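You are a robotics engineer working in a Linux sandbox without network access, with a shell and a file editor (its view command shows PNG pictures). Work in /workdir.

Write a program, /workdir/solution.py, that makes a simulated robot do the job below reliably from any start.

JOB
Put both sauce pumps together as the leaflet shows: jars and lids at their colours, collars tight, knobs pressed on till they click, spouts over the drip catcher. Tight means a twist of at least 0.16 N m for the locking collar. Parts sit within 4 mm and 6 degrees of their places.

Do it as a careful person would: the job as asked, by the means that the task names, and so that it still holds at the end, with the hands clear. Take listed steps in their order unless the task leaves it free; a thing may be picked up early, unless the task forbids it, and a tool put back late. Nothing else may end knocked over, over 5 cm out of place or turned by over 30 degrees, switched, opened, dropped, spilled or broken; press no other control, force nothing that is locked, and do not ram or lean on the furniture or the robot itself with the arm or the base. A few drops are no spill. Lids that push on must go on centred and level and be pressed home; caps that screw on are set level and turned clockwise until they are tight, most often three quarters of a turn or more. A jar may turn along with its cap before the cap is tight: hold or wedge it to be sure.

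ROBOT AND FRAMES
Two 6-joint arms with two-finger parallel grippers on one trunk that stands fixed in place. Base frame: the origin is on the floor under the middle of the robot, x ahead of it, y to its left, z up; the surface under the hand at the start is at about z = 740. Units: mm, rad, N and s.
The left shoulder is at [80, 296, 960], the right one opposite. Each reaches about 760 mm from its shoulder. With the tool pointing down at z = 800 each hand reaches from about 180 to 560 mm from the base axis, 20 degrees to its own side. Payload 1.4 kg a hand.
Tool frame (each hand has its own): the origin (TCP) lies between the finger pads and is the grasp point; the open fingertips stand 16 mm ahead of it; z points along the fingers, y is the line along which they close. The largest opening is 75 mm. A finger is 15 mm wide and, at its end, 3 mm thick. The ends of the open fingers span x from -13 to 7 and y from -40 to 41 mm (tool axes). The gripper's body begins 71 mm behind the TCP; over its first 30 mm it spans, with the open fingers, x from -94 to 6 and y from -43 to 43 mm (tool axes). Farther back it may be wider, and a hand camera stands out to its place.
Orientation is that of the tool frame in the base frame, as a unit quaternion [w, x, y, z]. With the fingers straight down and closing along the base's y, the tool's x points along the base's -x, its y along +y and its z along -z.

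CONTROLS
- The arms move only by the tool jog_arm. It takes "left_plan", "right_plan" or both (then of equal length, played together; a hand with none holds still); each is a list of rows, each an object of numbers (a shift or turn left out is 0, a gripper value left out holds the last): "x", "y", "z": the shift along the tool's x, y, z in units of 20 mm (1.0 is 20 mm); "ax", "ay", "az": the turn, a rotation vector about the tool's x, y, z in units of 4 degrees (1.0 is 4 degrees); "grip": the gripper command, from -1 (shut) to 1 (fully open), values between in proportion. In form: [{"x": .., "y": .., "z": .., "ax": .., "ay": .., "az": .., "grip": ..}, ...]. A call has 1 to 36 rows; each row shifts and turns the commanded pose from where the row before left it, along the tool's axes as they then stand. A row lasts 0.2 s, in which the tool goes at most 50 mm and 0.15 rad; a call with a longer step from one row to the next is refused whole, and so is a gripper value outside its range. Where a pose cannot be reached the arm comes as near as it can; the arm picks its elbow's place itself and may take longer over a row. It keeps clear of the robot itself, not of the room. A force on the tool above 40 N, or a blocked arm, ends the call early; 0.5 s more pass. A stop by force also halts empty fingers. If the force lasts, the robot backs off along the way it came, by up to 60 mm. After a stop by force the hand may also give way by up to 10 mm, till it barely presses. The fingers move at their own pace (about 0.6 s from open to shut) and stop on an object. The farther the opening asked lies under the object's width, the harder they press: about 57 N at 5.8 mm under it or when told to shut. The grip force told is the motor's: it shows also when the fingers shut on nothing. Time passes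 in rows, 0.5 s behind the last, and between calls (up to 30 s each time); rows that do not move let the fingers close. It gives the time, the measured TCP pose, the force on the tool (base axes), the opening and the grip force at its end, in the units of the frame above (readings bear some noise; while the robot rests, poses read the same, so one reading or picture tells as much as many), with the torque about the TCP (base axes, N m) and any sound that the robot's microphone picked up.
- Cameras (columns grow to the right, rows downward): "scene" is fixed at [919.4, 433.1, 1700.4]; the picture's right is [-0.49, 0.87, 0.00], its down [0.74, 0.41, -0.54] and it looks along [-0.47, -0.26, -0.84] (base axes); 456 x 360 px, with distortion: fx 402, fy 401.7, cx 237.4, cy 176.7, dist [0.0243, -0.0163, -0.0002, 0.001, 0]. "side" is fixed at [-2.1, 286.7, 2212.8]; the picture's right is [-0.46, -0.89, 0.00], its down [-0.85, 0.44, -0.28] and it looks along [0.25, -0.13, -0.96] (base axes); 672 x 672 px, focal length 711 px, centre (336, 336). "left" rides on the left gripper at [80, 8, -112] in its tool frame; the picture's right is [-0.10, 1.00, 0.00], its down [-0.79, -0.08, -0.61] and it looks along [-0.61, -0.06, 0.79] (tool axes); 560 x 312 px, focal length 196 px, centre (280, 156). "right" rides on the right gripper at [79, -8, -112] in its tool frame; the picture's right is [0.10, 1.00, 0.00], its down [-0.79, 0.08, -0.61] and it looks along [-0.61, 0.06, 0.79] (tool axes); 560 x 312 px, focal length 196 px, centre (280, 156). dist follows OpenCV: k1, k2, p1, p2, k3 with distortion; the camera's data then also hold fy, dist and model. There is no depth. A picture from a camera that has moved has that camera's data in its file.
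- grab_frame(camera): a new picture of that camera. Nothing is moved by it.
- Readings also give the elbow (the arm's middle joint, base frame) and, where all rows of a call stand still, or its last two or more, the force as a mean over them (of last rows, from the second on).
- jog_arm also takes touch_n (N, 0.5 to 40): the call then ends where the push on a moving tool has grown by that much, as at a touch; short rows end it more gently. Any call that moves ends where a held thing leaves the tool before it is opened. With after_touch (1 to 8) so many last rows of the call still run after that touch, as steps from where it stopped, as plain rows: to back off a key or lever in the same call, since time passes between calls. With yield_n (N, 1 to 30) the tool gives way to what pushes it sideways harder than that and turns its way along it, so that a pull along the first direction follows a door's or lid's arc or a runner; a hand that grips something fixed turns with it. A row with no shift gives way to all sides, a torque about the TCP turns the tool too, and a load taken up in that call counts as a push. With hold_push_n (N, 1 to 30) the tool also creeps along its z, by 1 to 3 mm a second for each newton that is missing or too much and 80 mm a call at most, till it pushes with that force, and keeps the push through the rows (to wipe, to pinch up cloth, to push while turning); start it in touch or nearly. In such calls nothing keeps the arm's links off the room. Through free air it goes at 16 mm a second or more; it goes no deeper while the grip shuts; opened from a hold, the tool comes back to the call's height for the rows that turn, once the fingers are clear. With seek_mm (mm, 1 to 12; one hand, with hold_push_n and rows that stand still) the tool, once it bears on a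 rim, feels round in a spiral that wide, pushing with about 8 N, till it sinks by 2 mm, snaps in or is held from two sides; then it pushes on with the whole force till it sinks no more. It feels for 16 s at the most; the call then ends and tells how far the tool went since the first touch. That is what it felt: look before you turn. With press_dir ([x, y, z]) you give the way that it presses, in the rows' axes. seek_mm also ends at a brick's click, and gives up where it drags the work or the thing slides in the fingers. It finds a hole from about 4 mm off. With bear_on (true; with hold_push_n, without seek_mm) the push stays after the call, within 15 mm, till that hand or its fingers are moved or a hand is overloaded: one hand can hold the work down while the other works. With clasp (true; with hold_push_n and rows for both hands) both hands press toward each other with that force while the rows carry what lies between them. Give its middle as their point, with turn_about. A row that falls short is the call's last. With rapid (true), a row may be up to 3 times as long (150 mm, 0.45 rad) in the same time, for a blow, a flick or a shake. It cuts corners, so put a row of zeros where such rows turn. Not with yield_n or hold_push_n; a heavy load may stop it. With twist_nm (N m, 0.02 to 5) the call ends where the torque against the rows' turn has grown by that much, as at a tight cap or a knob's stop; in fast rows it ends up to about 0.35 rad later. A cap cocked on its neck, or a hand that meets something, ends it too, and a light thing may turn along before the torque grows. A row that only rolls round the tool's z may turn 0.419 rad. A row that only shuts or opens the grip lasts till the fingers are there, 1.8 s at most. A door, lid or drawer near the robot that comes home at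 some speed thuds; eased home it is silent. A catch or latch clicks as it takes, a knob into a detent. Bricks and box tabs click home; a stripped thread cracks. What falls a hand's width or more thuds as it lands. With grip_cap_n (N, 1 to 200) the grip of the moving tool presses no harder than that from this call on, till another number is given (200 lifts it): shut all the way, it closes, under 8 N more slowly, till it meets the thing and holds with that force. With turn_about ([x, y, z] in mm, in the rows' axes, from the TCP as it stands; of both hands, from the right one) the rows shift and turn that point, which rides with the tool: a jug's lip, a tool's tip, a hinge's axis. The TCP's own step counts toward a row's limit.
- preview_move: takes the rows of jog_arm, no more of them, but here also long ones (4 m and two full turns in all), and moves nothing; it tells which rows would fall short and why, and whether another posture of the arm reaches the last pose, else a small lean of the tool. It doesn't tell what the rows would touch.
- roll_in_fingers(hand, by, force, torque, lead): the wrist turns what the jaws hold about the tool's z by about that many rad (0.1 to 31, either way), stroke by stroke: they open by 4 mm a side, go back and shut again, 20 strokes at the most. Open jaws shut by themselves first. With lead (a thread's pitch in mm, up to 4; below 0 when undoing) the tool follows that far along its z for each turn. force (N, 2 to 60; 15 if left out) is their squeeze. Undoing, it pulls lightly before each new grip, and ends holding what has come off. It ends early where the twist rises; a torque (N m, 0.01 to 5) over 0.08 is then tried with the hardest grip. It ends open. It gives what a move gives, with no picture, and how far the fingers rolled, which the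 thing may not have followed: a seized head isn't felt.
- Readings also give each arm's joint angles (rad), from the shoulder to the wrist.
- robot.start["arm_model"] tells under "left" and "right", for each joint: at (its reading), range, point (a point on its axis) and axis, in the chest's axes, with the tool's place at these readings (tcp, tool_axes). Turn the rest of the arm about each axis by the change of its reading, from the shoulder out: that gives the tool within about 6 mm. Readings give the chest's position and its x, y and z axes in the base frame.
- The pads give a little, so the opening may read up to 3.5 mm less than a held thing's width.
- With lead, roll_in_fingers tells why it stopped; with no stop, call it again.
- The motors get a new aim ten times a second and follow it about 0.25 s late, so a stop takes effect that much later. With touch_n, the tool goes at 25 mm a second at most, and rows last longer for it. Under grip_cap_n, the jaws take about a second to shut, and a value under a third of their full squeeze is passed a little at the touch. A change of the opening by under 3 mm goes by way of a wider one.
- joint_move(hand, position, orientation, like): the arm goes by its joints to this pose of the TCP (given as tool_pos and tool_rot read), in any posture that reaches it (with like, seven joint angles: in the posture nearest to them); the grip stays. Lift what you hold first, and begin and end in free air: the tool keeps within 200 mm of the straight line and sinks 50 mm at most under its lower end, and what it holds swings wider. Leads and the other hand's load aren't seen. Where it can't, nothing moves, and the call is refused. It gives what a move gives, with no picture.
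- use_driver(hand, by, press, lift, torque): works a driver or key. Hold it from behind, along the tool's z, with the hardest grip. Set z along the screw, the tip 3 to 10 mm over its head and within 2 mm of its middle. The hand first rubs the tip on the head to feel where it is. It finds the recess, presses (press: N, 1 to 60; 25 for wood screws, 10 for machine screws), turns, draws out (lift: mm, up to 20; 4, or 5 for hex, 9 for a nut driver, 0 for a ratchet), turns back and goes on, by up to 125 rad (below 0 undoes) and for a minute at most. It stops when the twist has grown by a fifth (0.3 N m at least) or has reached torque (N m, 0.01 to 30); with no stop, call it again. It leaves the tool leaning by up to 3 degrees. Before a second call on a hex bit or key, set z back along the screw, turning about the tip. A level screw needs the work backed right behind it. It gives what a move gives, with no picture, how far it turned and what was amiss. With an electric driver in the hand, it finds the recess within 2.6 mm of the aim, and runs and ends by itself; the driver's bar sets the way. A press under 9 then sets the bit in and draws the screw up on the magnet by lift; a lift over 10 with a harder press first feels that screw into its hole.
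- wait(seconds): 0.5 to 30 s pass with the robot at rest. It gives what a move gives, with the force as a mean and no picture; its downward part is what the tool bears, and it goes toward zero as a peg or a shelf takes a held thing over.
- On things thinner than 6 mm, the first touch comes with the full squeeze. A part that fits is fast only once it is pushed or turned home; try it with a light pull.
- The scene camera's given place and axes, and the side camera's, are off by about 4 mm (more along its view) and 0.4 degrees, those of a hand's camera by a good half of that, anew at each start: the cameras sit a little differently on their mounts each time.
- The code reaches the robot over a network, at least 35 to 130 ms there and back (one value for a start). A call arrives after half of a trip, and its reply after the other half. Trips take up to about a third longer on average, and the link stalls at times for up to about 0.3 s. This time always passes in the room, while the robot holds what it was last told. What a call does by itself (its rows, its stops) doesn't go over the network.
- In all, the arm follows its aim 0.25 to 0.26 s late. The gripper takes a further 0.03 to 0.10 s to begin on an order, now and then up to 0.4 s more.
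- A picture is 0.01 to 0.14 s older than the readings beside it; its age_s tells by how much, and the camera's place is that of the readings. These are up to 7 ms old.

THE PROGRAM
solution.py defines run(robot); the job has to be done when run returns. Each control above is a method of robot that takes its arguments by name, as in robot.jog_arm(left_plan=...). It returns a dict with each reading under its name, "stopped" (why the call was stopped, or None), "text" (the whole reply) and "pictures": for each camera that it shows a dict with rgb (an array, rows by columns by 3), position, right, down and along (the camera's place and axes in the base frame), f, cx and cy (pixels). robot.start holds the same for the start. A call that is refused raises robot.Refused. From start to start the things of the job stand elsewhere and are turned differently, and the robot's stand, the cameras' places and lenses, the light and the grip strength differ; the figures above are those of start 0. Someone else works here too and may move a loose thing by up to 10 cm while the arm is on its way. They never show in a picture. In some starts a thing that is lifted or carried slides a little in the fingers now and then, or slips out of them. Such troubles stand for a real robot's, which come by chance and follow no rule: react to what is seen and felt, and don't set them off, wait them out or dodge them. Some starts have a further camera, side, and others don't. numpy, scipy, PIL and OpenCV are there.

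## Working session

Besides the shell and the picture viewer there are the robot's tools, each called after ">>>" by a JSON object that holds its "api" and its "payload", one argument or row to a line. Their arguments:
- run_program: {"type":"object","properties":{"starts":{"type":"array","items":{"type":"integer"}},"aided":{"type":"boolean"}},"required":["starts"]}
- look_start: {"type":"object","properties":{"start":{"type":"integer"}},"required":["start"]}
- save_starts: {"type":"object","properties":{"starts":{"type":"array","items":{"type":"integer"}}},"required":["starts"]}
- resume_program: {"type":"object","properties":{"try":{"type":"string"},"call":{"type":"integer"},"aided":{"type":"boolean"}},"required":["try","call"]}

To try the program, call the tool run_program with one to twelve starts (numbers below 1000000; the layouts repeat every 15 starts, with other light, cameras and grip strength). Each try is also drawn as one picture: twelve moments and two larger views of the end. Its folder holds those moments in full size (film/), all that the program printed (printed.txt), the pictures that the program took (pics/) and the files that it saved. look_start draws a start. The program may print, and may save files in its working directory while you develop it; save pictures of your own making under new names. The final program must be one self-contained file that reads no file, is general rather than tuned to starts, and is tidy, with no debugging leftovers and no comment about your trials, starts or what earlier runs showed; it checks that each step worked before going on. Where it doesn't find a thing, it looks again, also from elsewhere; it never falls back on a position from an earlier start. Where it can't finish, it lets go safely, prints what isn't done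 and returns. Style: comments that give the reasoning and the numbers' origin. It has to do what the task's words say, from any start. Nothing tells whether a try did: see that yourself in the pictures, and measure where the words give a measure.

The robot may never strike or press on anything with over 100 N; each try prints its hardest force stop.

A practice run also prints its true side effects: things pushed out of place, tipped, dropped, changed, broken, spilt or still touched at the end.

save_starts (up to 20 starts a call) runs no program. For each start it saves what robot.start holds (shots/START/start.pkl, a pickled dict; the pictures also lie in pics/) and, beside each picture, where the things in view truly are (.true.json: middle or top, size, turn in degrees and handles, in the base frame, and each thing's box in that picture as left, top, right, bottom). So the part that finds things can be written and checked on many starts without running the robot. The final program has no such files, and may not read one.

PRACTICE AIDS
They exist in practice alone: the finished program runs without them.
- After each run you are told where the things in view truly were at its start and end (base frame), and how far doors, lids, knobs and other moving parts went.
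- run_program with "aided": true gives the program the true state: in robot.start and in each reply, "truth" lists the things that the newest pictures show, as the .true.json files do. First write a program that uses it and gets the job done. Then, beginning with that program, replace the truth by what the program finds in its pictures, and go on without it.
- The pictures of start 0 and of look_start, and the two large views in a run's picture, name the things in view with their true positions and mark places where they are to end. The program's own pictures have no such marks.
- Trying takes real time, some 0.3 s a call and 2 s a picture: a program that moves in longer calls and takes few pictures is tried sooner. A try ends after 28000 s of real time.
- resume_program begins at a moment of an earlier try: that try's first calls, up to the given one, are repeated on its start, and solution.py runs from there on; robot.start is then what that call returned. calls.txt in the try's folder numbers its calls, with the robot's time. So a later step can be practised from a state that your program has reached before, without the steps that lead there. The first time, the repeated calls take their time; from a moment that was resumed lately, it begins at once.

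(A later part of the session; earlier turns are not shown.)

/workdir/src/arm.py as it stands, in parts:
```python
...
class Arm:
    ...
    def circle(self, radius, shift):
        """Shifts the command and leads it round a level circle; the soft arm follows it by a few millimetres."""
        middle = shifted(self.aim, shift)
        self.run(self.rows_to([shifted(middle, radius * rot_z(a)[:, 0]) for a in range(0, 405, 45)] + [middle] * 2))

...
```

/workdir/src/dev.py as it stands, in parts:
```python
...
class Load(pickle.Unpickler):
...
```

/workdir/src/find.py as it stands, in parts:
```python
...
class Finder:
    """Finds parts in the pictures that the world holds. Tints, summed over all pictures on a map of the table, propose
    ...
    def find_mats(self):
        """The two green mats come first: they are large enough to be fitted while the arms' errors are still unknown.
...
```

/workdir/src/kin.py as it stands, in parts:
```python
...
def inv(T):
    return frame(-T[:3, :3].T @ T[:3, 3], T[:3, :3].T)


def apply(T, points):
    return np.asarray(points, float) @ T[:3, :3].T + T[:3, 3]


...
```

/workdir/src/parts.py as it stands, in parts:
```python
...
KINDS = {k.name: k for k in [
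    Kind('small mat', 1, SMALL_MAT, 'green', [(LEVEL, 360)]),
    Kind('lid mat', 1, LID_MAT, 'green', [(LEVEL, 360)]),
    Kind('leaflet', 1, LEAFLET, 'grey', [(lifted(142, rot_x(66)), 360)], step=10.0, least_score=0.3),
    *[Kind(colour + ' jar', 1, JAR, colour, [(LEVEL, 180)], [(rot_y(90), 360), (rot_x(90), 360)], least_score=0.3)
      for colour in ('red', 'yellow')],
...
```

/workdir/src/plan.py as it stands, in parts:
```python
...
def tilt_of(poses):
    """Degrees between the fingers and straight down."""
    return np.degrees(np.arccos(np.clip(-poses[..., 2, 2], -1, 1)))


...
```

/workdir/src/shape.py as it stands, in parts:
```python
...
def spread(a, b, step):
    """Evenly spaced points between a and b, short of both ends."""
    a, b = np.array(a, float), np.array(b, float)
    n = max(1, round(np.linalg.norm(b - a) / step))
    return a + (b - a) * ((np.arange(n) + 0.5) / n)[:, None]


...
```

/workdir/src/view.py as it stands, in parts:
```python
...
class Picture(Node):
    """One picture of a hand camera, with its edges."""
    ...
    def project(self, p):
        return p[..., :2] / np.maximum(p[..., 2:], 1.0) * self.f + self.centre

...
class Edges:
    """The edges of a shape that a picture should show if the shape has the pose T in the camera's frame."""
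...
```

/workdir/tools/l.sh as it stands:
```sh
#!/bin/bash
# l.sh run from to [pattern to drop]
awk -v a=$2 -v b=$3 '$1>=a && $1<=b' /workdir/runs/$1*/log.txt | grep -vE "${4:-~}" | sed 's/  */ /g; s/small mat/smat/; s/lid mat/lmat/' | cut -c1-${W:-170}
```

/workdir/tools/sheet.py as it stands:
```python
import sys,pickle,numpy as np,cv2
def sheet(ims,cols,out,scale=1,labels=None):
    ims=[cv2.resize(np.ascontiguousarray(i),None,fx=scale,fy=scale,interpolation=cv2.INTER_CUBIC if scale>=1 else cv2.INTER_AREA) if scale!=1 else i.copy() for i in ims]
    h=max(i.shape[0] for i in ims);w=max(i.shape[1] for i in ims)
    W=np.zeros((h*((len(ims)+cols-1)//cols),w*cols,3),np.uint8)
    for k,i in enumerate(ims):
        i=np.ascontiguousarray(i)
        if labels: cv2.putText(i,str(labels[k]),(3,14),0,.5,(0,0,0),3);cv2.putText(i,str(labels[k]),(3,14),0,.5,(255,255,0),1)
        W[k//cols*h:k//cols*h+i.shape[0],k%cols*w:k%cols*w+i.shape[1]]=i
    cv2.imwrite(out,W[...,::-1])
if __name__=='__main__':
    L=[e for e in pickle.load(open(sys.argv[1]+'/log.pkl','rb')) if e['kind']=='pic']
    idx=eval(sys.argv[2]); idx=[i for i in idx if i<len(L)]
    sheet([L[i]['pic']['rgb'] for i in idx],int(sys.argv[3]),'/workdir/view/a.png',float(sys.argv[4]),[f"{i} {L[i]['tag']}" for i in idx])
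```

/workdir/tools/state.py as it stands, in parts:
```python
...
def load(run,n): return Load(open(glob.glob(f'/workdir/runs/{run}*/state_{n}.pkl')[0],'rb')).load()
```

View /workdir/view/a.png

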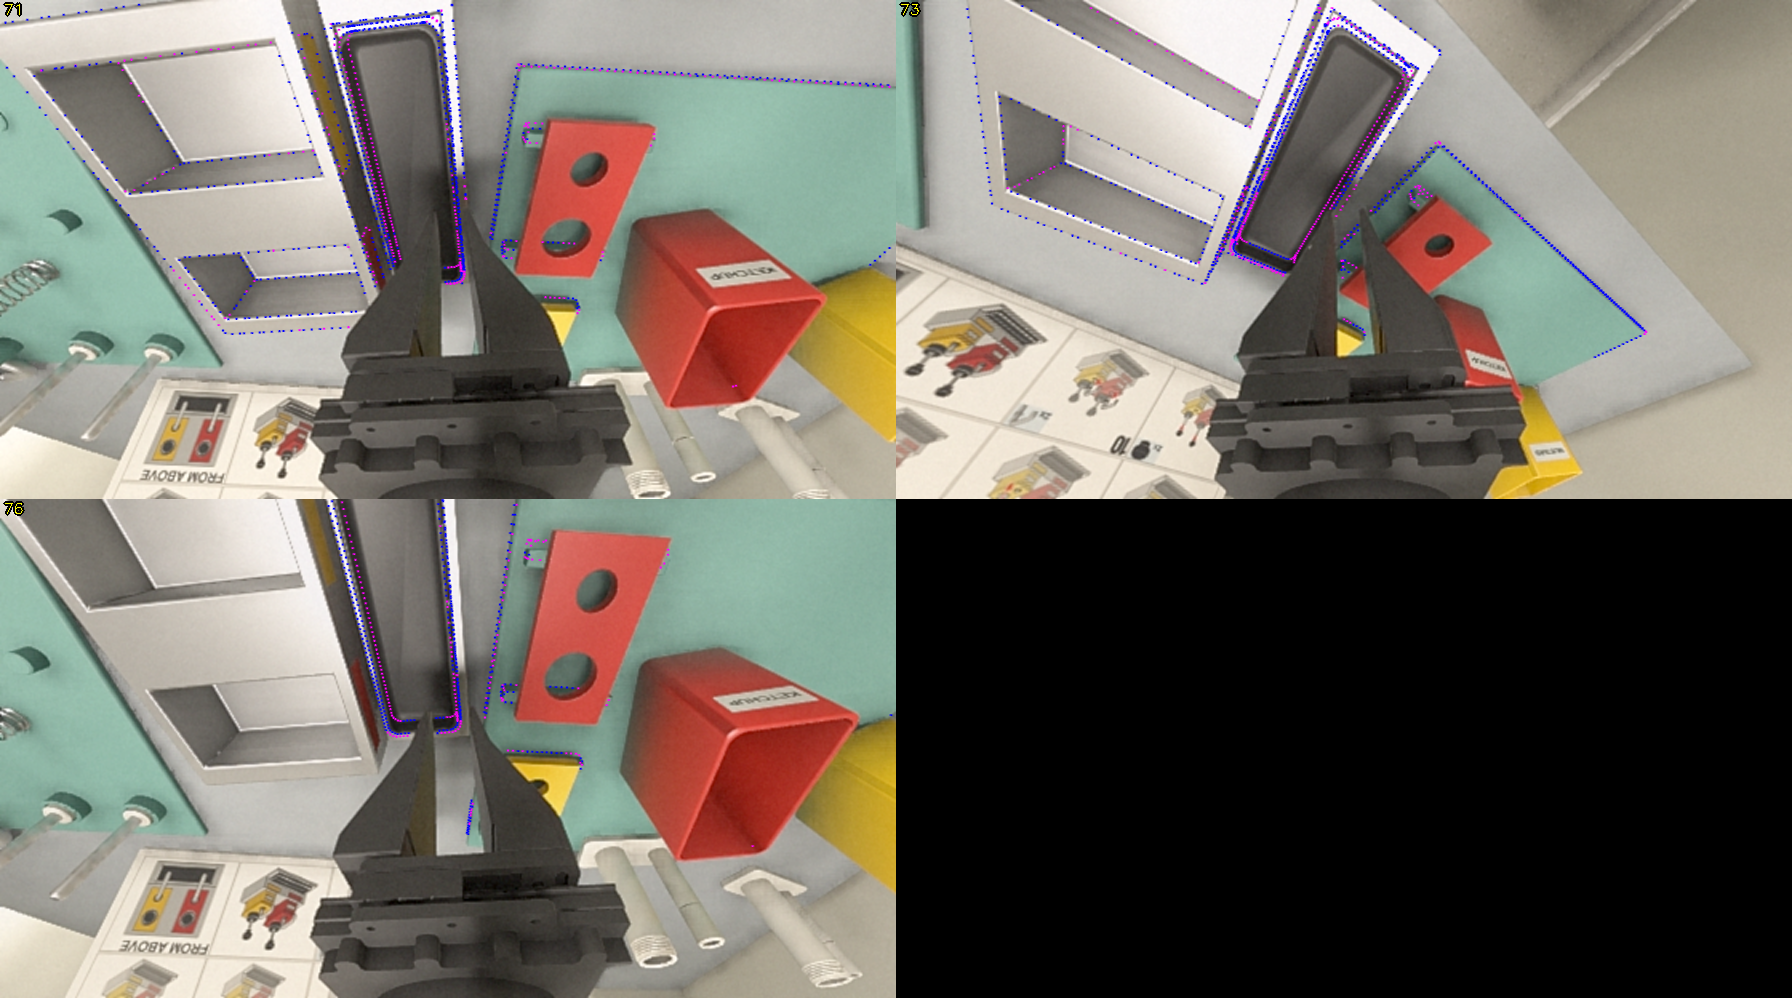

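```bash
cd /workdir; sed -n 1,94p src/view.py; sed -n 60,140p src/shape.py
```

```text
# ---------------------------------------------------------------- pictures and edge fitting

GAMMA = 1.5


def lookup(image, uv):
    """Bilinear samples of a float image at points of any array shape (..., 2)."""
    flat = np.ascontiguousarray(uv, np.float32).reshape(-1, uv.shape[-2], 2)
    out = cv2.remap(image, flat, None, cv2.INTER_LINEAR, borderMode=cv2.BORDER_REPLICATE)
    return out.reshape(uv.shape[:-1] + image.shape[2:])


def ramp(value, low, high):
    return np.clip((value - low) / (high - low), 0, 1).astype(np.float32)


def camera_pose(data):
    return frame(data['position'], nearest_rotation(np.array([data['right'], data['down'], data['along']]).T))


class Picture(Node):
    """One picture of a hand camera, with its edges."""

    def __init__(self, data):
        self.rgb = np.asarray(data['rgb'])
        self.f = float(data['f'])
        self.centre = np.array([data['cx'] - 0.5, data['cy'] - 0.5])  # pixel indices count from the first one's middle
        super().__init__(camera_pose(data))
        self.height, self.width = self.rgb.shape[:2]
        self.covered = np.zeros(self.rgb.shape[:2], bool)
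        # Edges are placed on the light's own scale, where blur is even-handed, and then scaled by the brightness
        # round about, so that the edges of black parts count as well.
        level = self.rgb.astype(np.float32) / 128 + 0.03
        tone = cv2.GaussianBlur(level ** GAMMA, (0, 0), 0.6)
        gain = 64 / GAMMA * cv2.GaussianBlur(tone, (0, 0), 4) ** (0.5 / GAMMA - 1)
        self.gx = cv2.Scharr(tone, cv2.CV_32F, 1, 0, scale=1 / 32) * gain
        self.gy = cv2.Scharr(tone, cv2.CV_32F, 0, 1, scale=1 / 32) * gain
        self.fields, self.tints = {}, {}

    def project(self, p):
        return p[..., :2] / np.maximum(p[..., 2:], 1.0) * self.f + self.centre

    def rays(self, uv):
        xy = (np.asarray(uv, float) - self.centre) / self.f
        return np.concatenate([xy, np.ones(xy.shape[:-1] + (1,))], -1)

    def shows(self, p, border=2):
        uv = self.project(p)
        ok = (p[:, 2] > 20) & (uv.min(1) > border) & (uv[:, 0] < self.width - 1 - border) & (uv[:, 1] < self.height - 1 - border)
        at = np.rint(uv[ok]).astype(int)
        ok[ok] = ~self.covered[at[:, 1], at[:, 0]]
        return ok

    def field(self, blur):
        """Thin edges as (cos, sin) of twice their normal's angle. Clutter of all directions averages to zero in it."""
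        if not self.fields:
            xx, yy, xy = [(a * b).sum(2) / 3 for a, b in ((self.gx, self.gx), (self.gy, self.gy), (self.gx, self.gy))]
            strength = np.sqrt(xx + yy)
            thin = np.maximum(strength - cv2.GaussianBlur(strength, (0, 0), 1.6) - 0.15, 0)
            scale = thin / (thin + 1.2) / (xx + yy + 1e-6) * ~self.covered
            self.fields[0] = np.dstack([(xx - yy) * scale, 2 * xy * scale]).astype(np.float32)
        if blur not in self.fields:
            self.fields[blur] = cv2.GaussianBlur(self.fields[0], (0, 0), blur) * np.float32(math.hypot(1, blur / 0.8))
        return self.fields[blur]

    def tint(self, name, blur=0):
        """How much each pixel has a tint, from 0 to 1. Steel and white parts are like the table in hue, so 'grey' is
        whatever is busy or black, and 'bright' is a narrow band that is lighter than what lies round it."""
        tints = self.tints
        if not tints:
            r, g, b = cv2.GaussianBlur(self.rgb, (0, 0), 0.8).astype(np.float32).transpose(2, 0, 1) + 8
            top = np.maximum(np.maximum(r, g), b)
            tints['red', 0] = ramp((r - np.maximum(g, b)) / top, 0.3, 0.5)
            tints['yellow', 0] = ramp((np.minimum(r, g) - b) / top, 0.3, 0.45)
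            tints['green', 0] = ramp((g - r) / top, 0.15, 0.27) * ramp((g - b) / top, -0.1, -0.03)
            plain = 1 - cv2.dilate(np.maximum(tints['red', 0], tints['yellow', 0]), np.ones((5, 5)))
            tints['black', 0] = ramp(top / np.percentile(top[~self.covered], 55), 0.72, 0.5) * plain
            # The green channel is used, where the mat is about as light as the table.
            busy = cv2.GaussianBlur(np.hypot(self.gx[..., 1], self.gy[..., 1]), (0, 0), 1.5)
            tints['grey', 0] = np.maximum(ramp(busy, 1.3, 4) * plain, tints['black', 0])
            tints['dark', 0] = (tints['grey', 0] + tints['black', 0]) / 2  # a black top may shine
            floor = cv2.morphologyEx(g, cv2.MORPH_OPEN, cv2.getStructuringElement(cv2.MORPH_ELLIPSE, (13, 13)))
            tints['bright', 0] = ramp(g / floor, 1.05, 1.6) * plain
        if (name, blur) not in tints:
            tints[name, blur] = cv2.GaussianBlur(tints[name, 0], (0, 0), blur)
        return tints[name, blur]


class Edges:
    """The edges of a shape that a picture should show if the shape has the pose T in the camera's frame."""

    def __init__(self, picture, shape, T, others=(), most=500):
                    line((*c, z0), (*c, z1), r)
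                n, out = corners[(k + 1) % 4], r * rot_z(90 * k + 90)[:2, 0]
                for z in (z0, z1):
                    if c != n:
                        line((*(c + out), z), (*(n + out), z))
                    if r:
                        for a in spread([k * math.pi / 2], [(k + 1) * math.pi / 2], min(step / r, 0.3))[:, 0]:
                            rows.append([c[0] + r * math.cos(a), c[1] + r * math.sin(a), z, -math.sin(a), math.cos(a), 0, 0])
        rows = [row for row in rows if row[6] or all(bar_distance(np.array([row[:3]]), *bar)[0] > 0.05 for bar in self.bars)]
        for a, b, r in self.bars:
            if (a != b).any():
                line(a, b, r)
        for a, b in lines:
            line(a, b)
        self.rows = np.array(rows, float).reshape(-1, 7)
        ends = [(x + s * hx, y + s * hy, z) for x, y, hx, hy, z0, z1, r in solid for s, z in ((-1, z0), (1, z1))]
        ends += [p + s * r for a, b, r in self.bars for p in (a, b) for s in (-1, 1)]
        self.low, self.high = np.min(ends, 0), np.max(ends, 0)
        self.middle, self.radius = (self.low + self.high) / 2, np.linalg.norm(self.high - self.low) / 2

    def distance(self, p):
        d = prism_distance(self.solid, p) if len(self.solid) else np.full(len(p), 1e3)
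        if len(self.hollow):
            d = np.maximum(d, -prism_distance(self.hollow, p))
        for bar in self.bars:
            d = np.minimum(d, bar_distance(p, *bar))
        return d

    def surface(self, step):
        """Points all over its surface, about step apart: those of a grid that lie near, drawn on to it."""
        axes = [np.linspace(a - 0.1, b + 0.1, math.ceil((b - a) / step) + 1) for a, b in zip(self.low, self.high)]
        p = np.stack(np.meshgrid(*axes), -1).reshape(-1, 3)
        p = p[np.abs(self.distance(p)) < 0.6 * step]
        slope = np.stack([self.distance(p + e) - self.distance(p - e) for e in 0.05 * np.eye(3)], 1)
        p = p - self.distance(p)[:, None] * slope / (np.linalg.norm(slope, axis=1, keepdims=True) + 1e-9)
        p = np.vstack([p, self.rows[self.rows[:, 6] == 0, :3]])
        return p[np.abs(self.distance(p)) < 0.5]

    def blocks(self, p, eye, margin=-0.25):
        """Which of the points p it hides from the eye; the rays are walked in steps of the free distance."""
        ray = eye - p
        length = np.linalg.norm(ray, axis=1)
        ray = ray / length[:, None]
        safe = np.where(np.abs(ray) < 1e-9, 1e-9, ray)
        a, b = (self.low - 3 - p) / safe, (self.high + 3 - p) / safe
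        t, end = np.maximum(np.minimum(a, b).max(1), 0.8), np.minimum(np.maximum(a, b).min(1), length)
        hidden = np.zeros(len(p), bool)
        live = np.flatnonzero(t < end)
        while len(live):
            d = self.distance(p[live] + t[live, None] * ray[live]) - margin
            hidden[live[d < 0]] = True
            t[live] += np.maximum(d, 1.0 + 0.02 * t[live])
            live = live[(d >= 0) & (t[live] < end[live])]
        return hidden

    def outline(self, eye):
        """Points and directions of all edges, and of the outlines of round pieces as seen from the eye."""
        sharp, round_ = self.rows[self.rows[:, 6] == 0], self.rows[self.rows[:, 6] > 0]
        points, along = [sharp[:, :3]], [sharp[:, 3:6]]
        c, t, r = round_[:, :3], round_[:, 3:6], round_[:, 6:]
        to_eye = eye - c
        to_eye -= (to_eye * t).sum(1, keepdims=True) * t
        far = np.maximum(np.linalg.norm(to_eye, axis=1, keepdims=True), 1e-6)
        cos = np.minimum(r / far, 1)
        for s in (-1, 1):
            points.append(c + r * (cos * to_eye + s * np.sqrt(1 - cos ** 2) * np.cross(t, to_eye)) / far)
            along.append(t)
        for a, b, r in self.bars:
            if (a == b).all():
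                w, cos = unit(eye - a), r / np.linalg.norm(eye - a)
                u = unit(np.cross(w, [0.31, 0.83, 0.07]))
                angle = np.linspace(0, 2 * math.pi, 32, endpoint=False)[:, None]
                out = np.cos(angle) * u + np.sin(angle) * np.cross(w, u)
                points.append(a + r * (cos * w + math.sqrt(1 - cos ** 2) * out))
                along.append(np.cross(w, out))
        return np.vstack(points), np.vstack(along)

    def visible(self, points, eye):
        ok = np.abs(self.distance(points)) < 0.35
        ok[ok] = ~self.blocks(points[ok], eye)
        return ok
```

```bash
cd /workdir; W=200 bash tools/l.sh 025_start13 48 110 | sed "s/, 'head pan.*//" | grep -v "head pan" | head -40; grep FOUND runs/025_start13/log.txt | head -1 | cut -c1-700; python3 tools/looks.py 025_start13 "[44,49,51]" 2 1.4
```

```text
 49 94 fit lmat:0.14/94/s1.2! catcher:0.62/397/s0.8
 49 94 in hand [-0.3 0.2 0.5][-0.2 0.7 -0. ]
 51 101 fit smat:0.61/202/s2.6 stand:0.31/272/s4.9! catcher:0.43/398/s1.9
 51 101 TROUBLE the stand was lost from sight
 51 101 MARK 0 cpu 37
 53 109 << jog_arm {'stopped': 'stopped in row 7 (left hand): the force on the tool passed its limit at 45 N (the readings are from after the stop)'
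 53 109 TROUBLE the left arm was stopped: stopped in row 7 (left hand): the force on the tool passed its limit at 45 N (the readings are from after the stop); the commanded pose is now the measured on
 53 109 MARK 0 cpu 38
 56 113 << jog_arm {'stopped': 'stopped in row 8 (left hand): the force on the tool passed its limit at 44 N (the readings are from after the stop)'
 56 113 TROUBLE the left arm was stopped: stopped in row 8 (left hand): the force on the tool passed its limit at 44 N (the readings are from after the stop); the commanded pose is now the measured on
 56 113 MARK 0 cpu 38
 60 123 << jog_arm {'stopped': 'stopped in row 21 (left hand): the force on the tool passed its limit at 40 N (the readings are from after the stop)'
 60 123 TROUBLE the left arm was stopped: stopped in row 21 (left hand): the force on the tool passed its limit at 40 N (the readings are from after the stop); the commanded pose is now the measured o
 60 123 MARK 0 cpu 39
 62 128 << jog_arm {'stopped': 'stopped in row 12 (left hand): the force on the tool passed its limit at 41 N (the readings are from after the stop)'
 62 128 TROUBLE the left arm was stopped: stopped in row 12 (left hand): the force on the tool passed its limit at 41 N (the readings are from after the stop); the commanded pose is now the measured o
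 62 128 MARK 0 cpu 39
 66 140 down [ 1.7 1.7 12.5]
 69 143 fit smat:0.59/216/s3.9 catcher:0.07/460/s1.3!
 69 143 TROUBLE the catcher was lost from sight
 69 143 MARK 0 cpu 40
 107 192 FOUND in 8 missing ['catcher'] loose redjar(339,420)t0 yellowjar(302,638)t0 redlid(281,295)t0 yellowlid(424,294)t0 body(496,436)t0 body(619,550)t0 collar(210,-200)t1 collar(184,-267)t14 knob(
 107 192 MARK 0 cpu 49
 107 192 TROUBLE no catcher is to be seen
 107 192 MARK 0 cpu 49
  40   58 FOUND in 26 missing [] loose redjar(330,422)t0 yellowjar(293,639)t0 redlid(270,300)t0 yellowlid(416,294)t0 stand(296,126)t0 catcher(186,489)t10 body(497,435)t0 body(601,553)t0 collar(210,-200)t1 collar(184,-267)t14 knob(358,-233)t0 knob(358,-383)t0 plunger(458,-56)t0 plunger(458,-127)t0 spout(489,-324)t101 spout(512,-191)t98 spring(508,157)t0 spring(225,-384)t0 ball(273,-62)t0 ball(181,-33)t0
```

View /workdir/view/a.png

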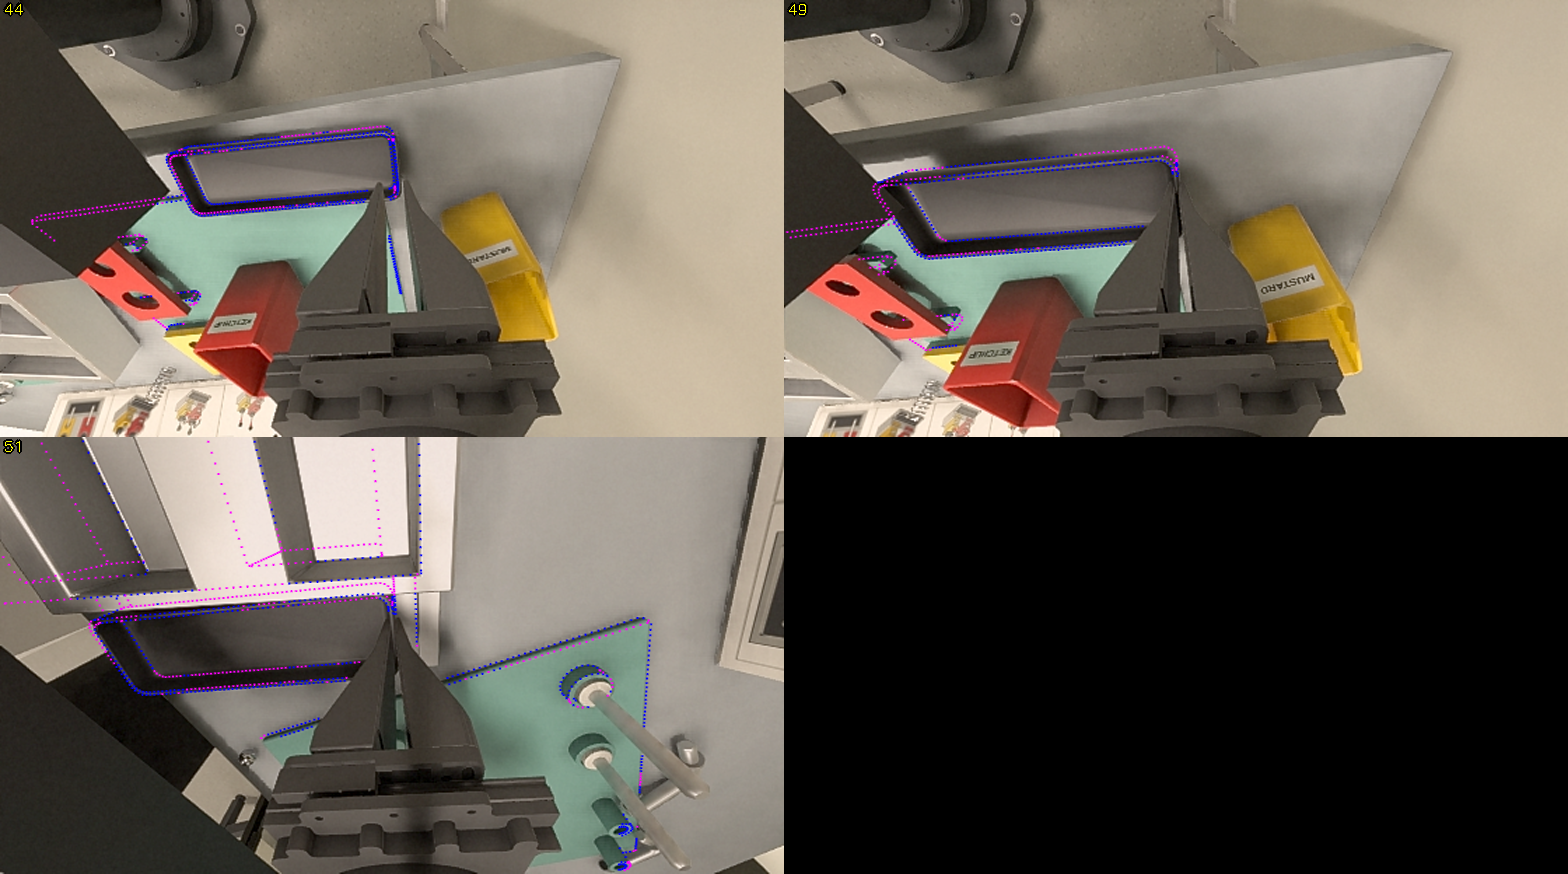

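```bash
cd /workdir/tools; cat state.py; cat > t1.py <<'EOF'
from state import *
job=load('025_start13',40); W=job.world
D=pickle.load(open('/workdir/runs/025_start13/looks/51.pkl','rb'))
for t in W.things:
    if t.name in('stand','small mat','lid mat','red lid','plunger'): print(t.name,t.T[:3,3],math.degrees(math.atan2(t.T[1,0],t.T[0,0])), 180-tilt_of(t.T))
im=cv2.resize(D['rgb'],None,fx=2.5,fy=2.5,interpolation=cv2.INTER_CUBIC)
P=Picture(dict(rgb=D['rgb'],f=196,cx=280,cy=156,position=[0,0,0],right=[1,0,0],down=[0,1,0],along=[0,0,1]))
for n,T,h,_ in D['things']:
    if n in('stand','plunger','small mat','catcher'):
        e=Edges(P,KINDS[n].shape,T,most=900)
        for u,v in e.uv: cv2.circle(im,(int((u+.5)*2.5),int((v+.5)*2.5)),1,(0,0,255),-1)
cv2.imwrite('/workdir/view/a.png',im[...,::-1])
EOF
python3 t1.py; W=150 bash l.sh 025_start13 41 51 | grep -v "head pan"
```

```text
"""from state import *; job=load('011',294)  -- offline access to a checkpoint"""
import os,sys,glob,subprocess
os.environ['OMP_NUM_THREADS']='1'
_src=''.join(open(f'/workdir/src/{f}.py').read() for f in open('/workdir/src/ORDER').read().split())+open('/workdir/src/dev.py').read().replace("open('log.txt', 'w', buffering=1)","sys.stdout")
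exec(compile(_src,'sol','exec'),globals())
open('/tmp/sol.py','w').write(_src)
class _R: start={}; Refused=Exception
PX=Proxy(_R)
def load(run,n): return Load(open(glob.glob(f'/workdir/runs/{run}*/state_{n}.pkl')[0],'rb')).load()
small mat [ 351.6 -172.3  739.8] -90.51201287548605 0.04807976040876838
lid mat [357.1 399.8 739.9] -90.63794947877471 0.025867009272303676
red lid [270.  299.5 760.9] -89.62002051269242 0.09581142439583346
stand [295.6 125.8 740. ] -17.087283224379334 0.2883618973800708
plunger [458.4 -56.5 747.7] 2.3824462040279793e-05 0.06728071190619289
plunger [ 458.1 -127.   747.3] 7.647025631010308e-05 0.11730755122360392
 44 90 fit lmat:0.32/156/s1.9! catcher:0.64/454/s2.3
 44 90 change [-4. -0.2 -0. ][-0. -0. -0.2]
 45 92 at [ 0. -0.6 0.3]
 46 92 fit lmat:0.24/105/s2.8! catcher:0.60/435/s1.6
 46 92 seen [ 0.2 -0.7 -0.7]
 46 92 settled [ 0.2 -0.7 -0.7]
 47 93 width 1.90 2.00 51.10
 49 94 fit lmat:0.14/94/s1.2! catcher:0.62/397/s0.8
 49 94 in hand [-0.3 0.2 0.5][-0.2 0.7 -0. ]
 51 101 fit smat:0.61/202/s2.6 stand:0.31/272/s4.9! catcher:0.43/398/s1.9
 51 101 TROUBLE the stand was lost from sight
 51 101 MARK 0 cpu 37
```

View /workdir/view/a.png

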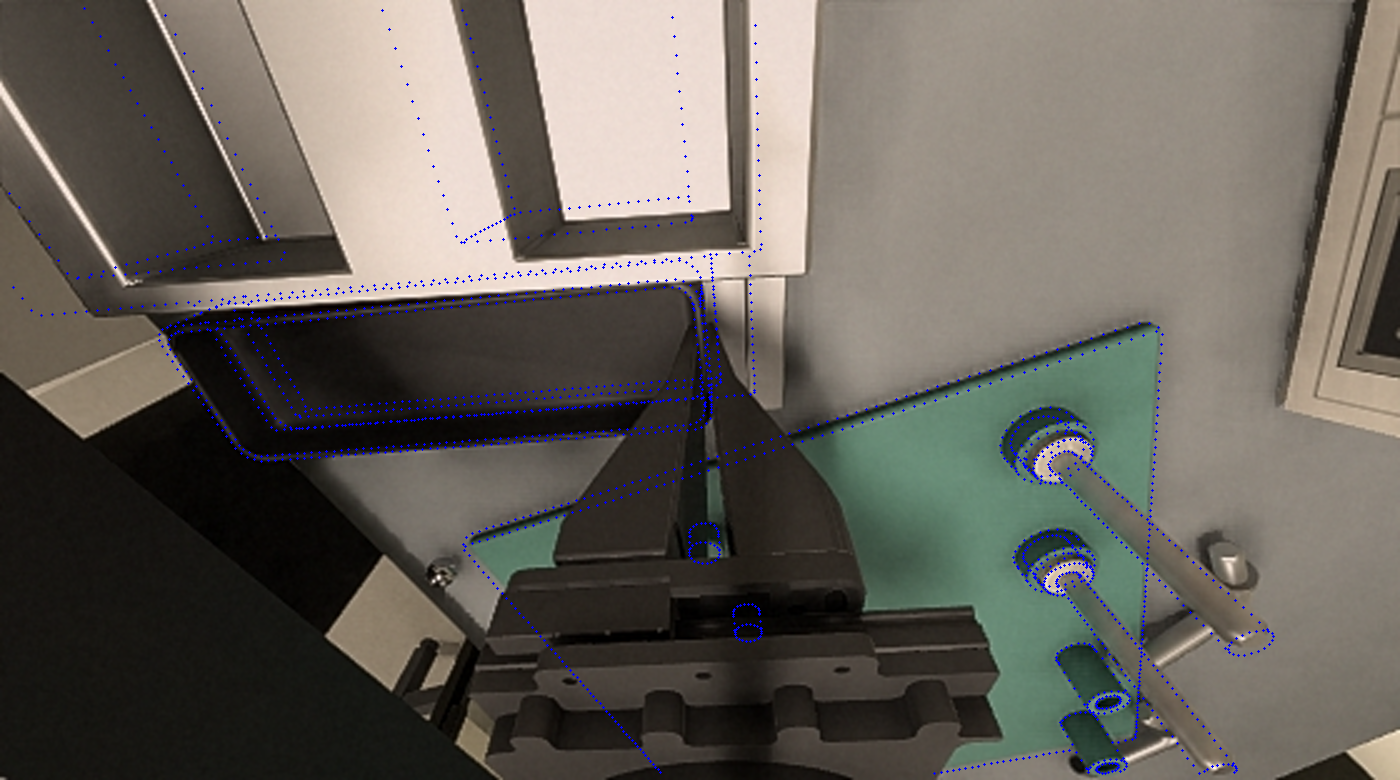

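```bash
cd /workdir; ls runs/025_start13/film | head -20; python3 - <<'EOF'
import cv2,glob
fs=sorted(glob.glob('/workdir/runs/025_start13/pics/*.png')); print(fs[:6])
ims=[cv2.imread(f) for f in fs if '_left' in f][1:10]
import numpy as np
cv2.imwrite('/workdir/view/a.png',np.vstack([np.hstack(ims[i:i+3]) for i in (0,3,6)]))
EOF
```

```text
00_0s.png
01_27s.png
02_52s.png
03_101s.png
04_136s.png
05_177s.png
06_239s.png
07_311s.png
08_390s.png
09_490s.png
10_612s.png
11_716s.png
['/workdir/runs/025_start13/pics/000_left.png', '/workdir/runs/025_start13/pics/000_right.png', '/workdir/runs/025_start13/pics/000_scene.png', '/workdir/runs/025_start13/pics/000_side.png', '/workdir/runs/025_start13/pics/007_left.png', '/workdir/runs/025_start13/pics/009_left.png']
```

View /workdir/view/a.png

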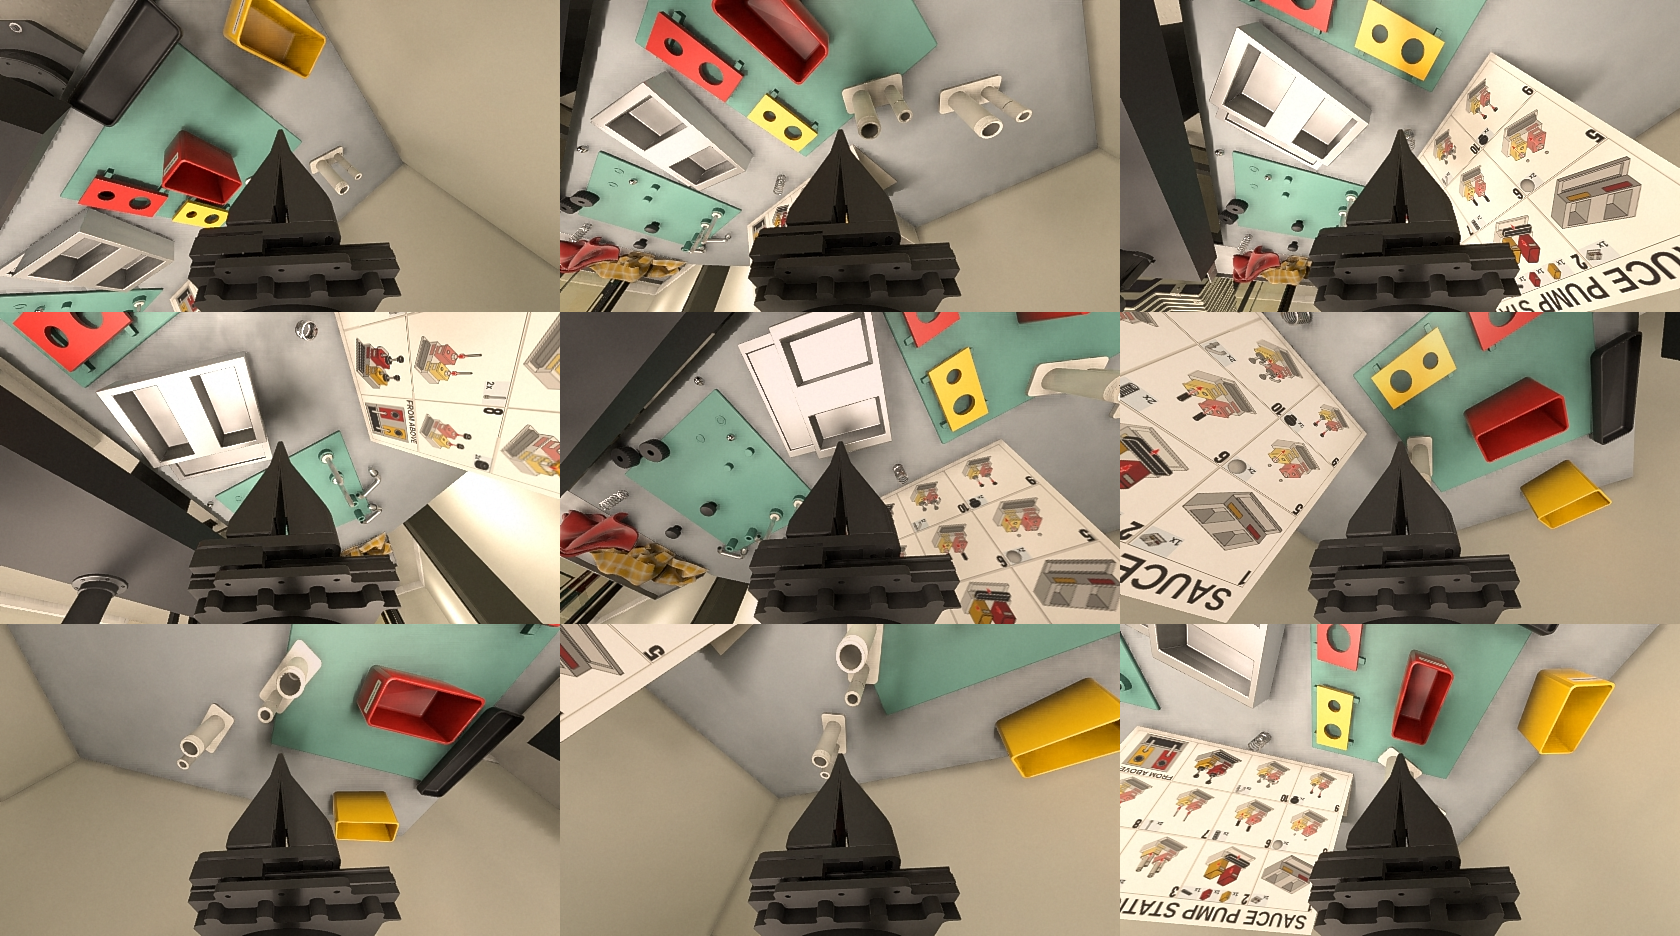

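View /workdir/start0/pics/000_scene.png

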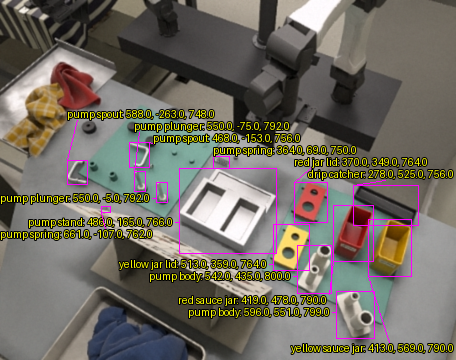

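```bash
cd /workdir/tools; cat > t1.py <<'EOF'
from state import *
def ray(n,u,v):
    D=pickle.load(open(f'/workdir/runs/025_start13/looks/{n}.pkl','rb')); T=D['T']
    return T[:3,3], T[:3,:3]@np.array([(u-279.5)/196,(v-155.5)/196,1])
for z in (790,815,840):
    out=[]
    for n,u,v in ((44,160/1.4,198/1.4),(44,0,20/1.4),(44,10/1.4,330/1.4),(49,106/1.4,222/1.4),(51,0,375/2.5),(51,400/2.5,690/2.5)):
        o,d=ray(n,u,v); out.append((o+d*(z-o[2])/d[2])[:2].round().tolist())
    print(z,out)
EOF
python3 t1.py; cd ..; for r in "025_start8 224 228" "025_start8 455 484" "025_start8 518 545"; do W=200 bash tools/l.sh $r "head pan|MARK"; done | cut -c1-220; grep FOUND runs/025_start8/log.txt | grep -oE "(ball|spring)\([-0-9,]*\)t[0-9]*|FOUND" | paste -sd' '
```

```text
790 [[176.0, 421.0], [84.0, 417.0], [287.0, 187.0], [180.0, 418.0], [165.0, 116.0], [169.0, -54.0]]
815 [[163.0, 448.0], [87.0, 444.0], [255.0, 254.0], [165.0, 453.0], [208.0, 113.0], [211.0, -23.0]]
840 [[151.0, 475.0], [90.0, 472.0], [223.0, 321.0], [149.0, 488.0], [251.0, 110.0], [253.0, 9.0]]
 224 317 sank -4 [1. 1. 0.1] [-0.8 1. 0.6]
 226 320 HEARD set()
 226 320 TROUBLE no ball is to be seen
 455 648 FOUND in 6 missing [] loose stand(339,99)t0 collar(315,-401)t1 collar(242,-197)t2 knob(393,-227)t1 knob(396,-285)t0 plunger(490,-50)t0 plunger(491,-120)t0 spout(503,-235)t94 spout(516,-329)t8
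 455 648 LEG ball [ 533.1 -130.4 755.2] right True False 0.80 13.80
 458 658 fit smat:0.60/173/s2.6 ball:0.65/48/s0.6
 458 658 change [-0.8 1.3 0.1][-0. 0. -0.]
 459 660 at [-1.4 -1.2 1. ]
 460 660 fit smat:0.56/120/s1.3 ball:0.52/48/s0.2
 460 660 seen [-1.2 -0.7 0.9]
 464 665 settled [-1.1 -0.8 0.9]
 465 666 width 12.00 13.80 59.70
 467 668 fit smat:0.59/156/s1.1 ball:0.64/30/s0.8
 467 668 in hand [-0.3 0.3 -1.3][0.7 0.1 0.4]
 469 670 fit smat:0.63/168/s1.4 stand:0.76/160/s4.6 body:0.71/96/s0.8 yellow jar:0.40/7/s0.0! yellow lid:0.69/209/s1.1 ball:0.76/32/s0.5
 471 672 fit smat:0.64/161/s0.8 stand:0.77/160/s1.6 body:0.73/98/s0.3 yellow jar:0.77/47/s1.4 yellow lid:0.74/216/s0.9 ball:0.78/31/s0.2
 472 673 over [-0.3 -0.4 3.5]
 473 675 sank -4 [ 0.3 -0. 0.4] [-0.7 -0.5 0.9]
 475 677 HEARD set()
 475 677 LEG spring [199.2 -60.4 763.1] left True False 0.20 20.20
 479 686 fit smat:0.75/194/s1.9 spring:0.39/84/s1.0
 479 686 change [-2.3 1.1 -0. ][ 0. -0. -0.]
 480 688 at [-0.6 0.2 0.3]
 481 688 fit smat:0.20/120/s1.0! spring:0.03/86/s0.1!
 482 689 TROUBLE the spring was lost from sight
 520 739 FOUND in 8 missing [] loose stand(339,96)t0 collar(314,-403)t1 collar(242,-198)t2 knob(393,-226)t1 knob(396,-285)t1 plunger(490,-49)t0 plunger(491,-119)t0 spout(504,-235)t92 spout(516,-330)t8
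 520 739 LEG spring [ 342. -257. 770.8] right True False 1.40 20.20
 523 752 fit smat:0.60/408/s3.5 spring:0.63/96/s0.3
 523 752 change [ 0.2 -0.2 -0. ][-0. 0. 0.]
 524 754 at [-1.7 0.3 -1.3]
 525 754 fit smat:0.63/400/s1.4 spring:0.53/96/s1.0
 525 754 seen [-1.6 -0.1 -1.3]
 527 756 settled [0.4 0.7 0.2]
 528 758 width 19.40 20.20 60.00
 530 759 fit smat:0.64/340/s1.2 spring:0.70/59/s0.9
 530 759 in hand [-0.7 0. -0.8][ 0.1 1.3 -0.2]
 532 764 fit lmat:0.62/393/s1.6 stand:0.76/38/s1.6 body:0.76/133/s1.0 red jar:0.65/11/s0.8! red lid:0.69/217/s1.2 spring:0.64/59/s0.4
 534 766 fit lmat:0.56/306/s1.1 stand:0.84/111/s1.2 body:0.69/91/s1.2 red jar:0.73/19/s0.5! red lid:0.66/238/s1.0 spring:0.56/45/s0.1
 536 768 over [-0.3 -0.4 4. ]
 537 770 sank 9.50 [0.8 0.9 1.9] [1.9 0.3 1.8]
 538 772 sank 0.50 [1.1 1.6 2.9] [0.7 0. 0.8]
 539 773 sank -4 [0.6 1.6 1.3] [1.9 1.9 1.8]
 541 776 HEARD set()
 541 776 TROUBLE no way was found to move the spring
FOUND spring(342,-256)t0 spring(198,-62)t0 ball(290,-165)t0 FOUND spring(342,-257)t0 spring(199,-60)t0 ball(579,-115)t0 FOUND spring(342,-257)t0 spring(200,-60)t0 FOUND spring(342,-256)t0 spring(200,-59)t0 FOUND spring(342,-257)t0 spring(199,-60)t0 FOUND spring(342,-256)t0 spring(200,-60)t0 FOUND spring(342,-256)t0 spring(199,-60)t0 ball(533,-130)t0 FOUND spring(342,-257)t0 spring(737,-70)t90 FOUND spring(738,-88)t90 FOUND spring(575,-98)t90
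```

```bash
cd /workdir/tools; cat > t1.py <<'EOF'
from state import *
W,truth=Load(open('/workdir/runs/025_start13/survey_40.pkl','rb')).load()
Finder(W).find_mats()
ims=[]
L=[(p.rgb,p.T) for p in W.pictures if p.arm.hand=='left']
L=[L[k] for k in (0,2,3,4)]
for r,n in (('025_start13',44),('025_start13',51),('025_start8',479),('025_start8',481)):
    D=pickle.load(open(f'/workdir/runs/{r}/looks/{n}.pkl','rb')); L.append((D['rgb'],D['T']))
P=W.pictures[0]
for rgb,T in L:
    im=cv2.resize((255*(rgb/255.)**.55).astype(np.uint8),None,fx=1.5,fy=1.5)
    for (x,y,z),col in (((140,420,790),(255,0,0)),((140,420,840),(0,0,255))):
        pts=np.vstack([spread((x,-y,z),(x,y,z),8),spread((x,y,z),(-100,y,z),8)])
        p=apply(inv(T),pts); p=p[p[:,2]>10]
        for u,v in P.project(p): 
            if abs(u)<2000 and abs(v)<2000: cv2.circle(im,(int(u*1.5),int(v*1.5)),2,col,-1)
    cv2.putText(im,str(T[:3,3].round()),(300,30),0,.7,(255,255,0),2)
    ims.append(im)
cv2.imwrite('/workdir/view/a.png',np.vstack([np.hstack(ims[i:i+2]) for i in (0,2,4,6)])[...,::-1])
EOF
python3 t1.py >/dev/null
```

```text
(no output)
```

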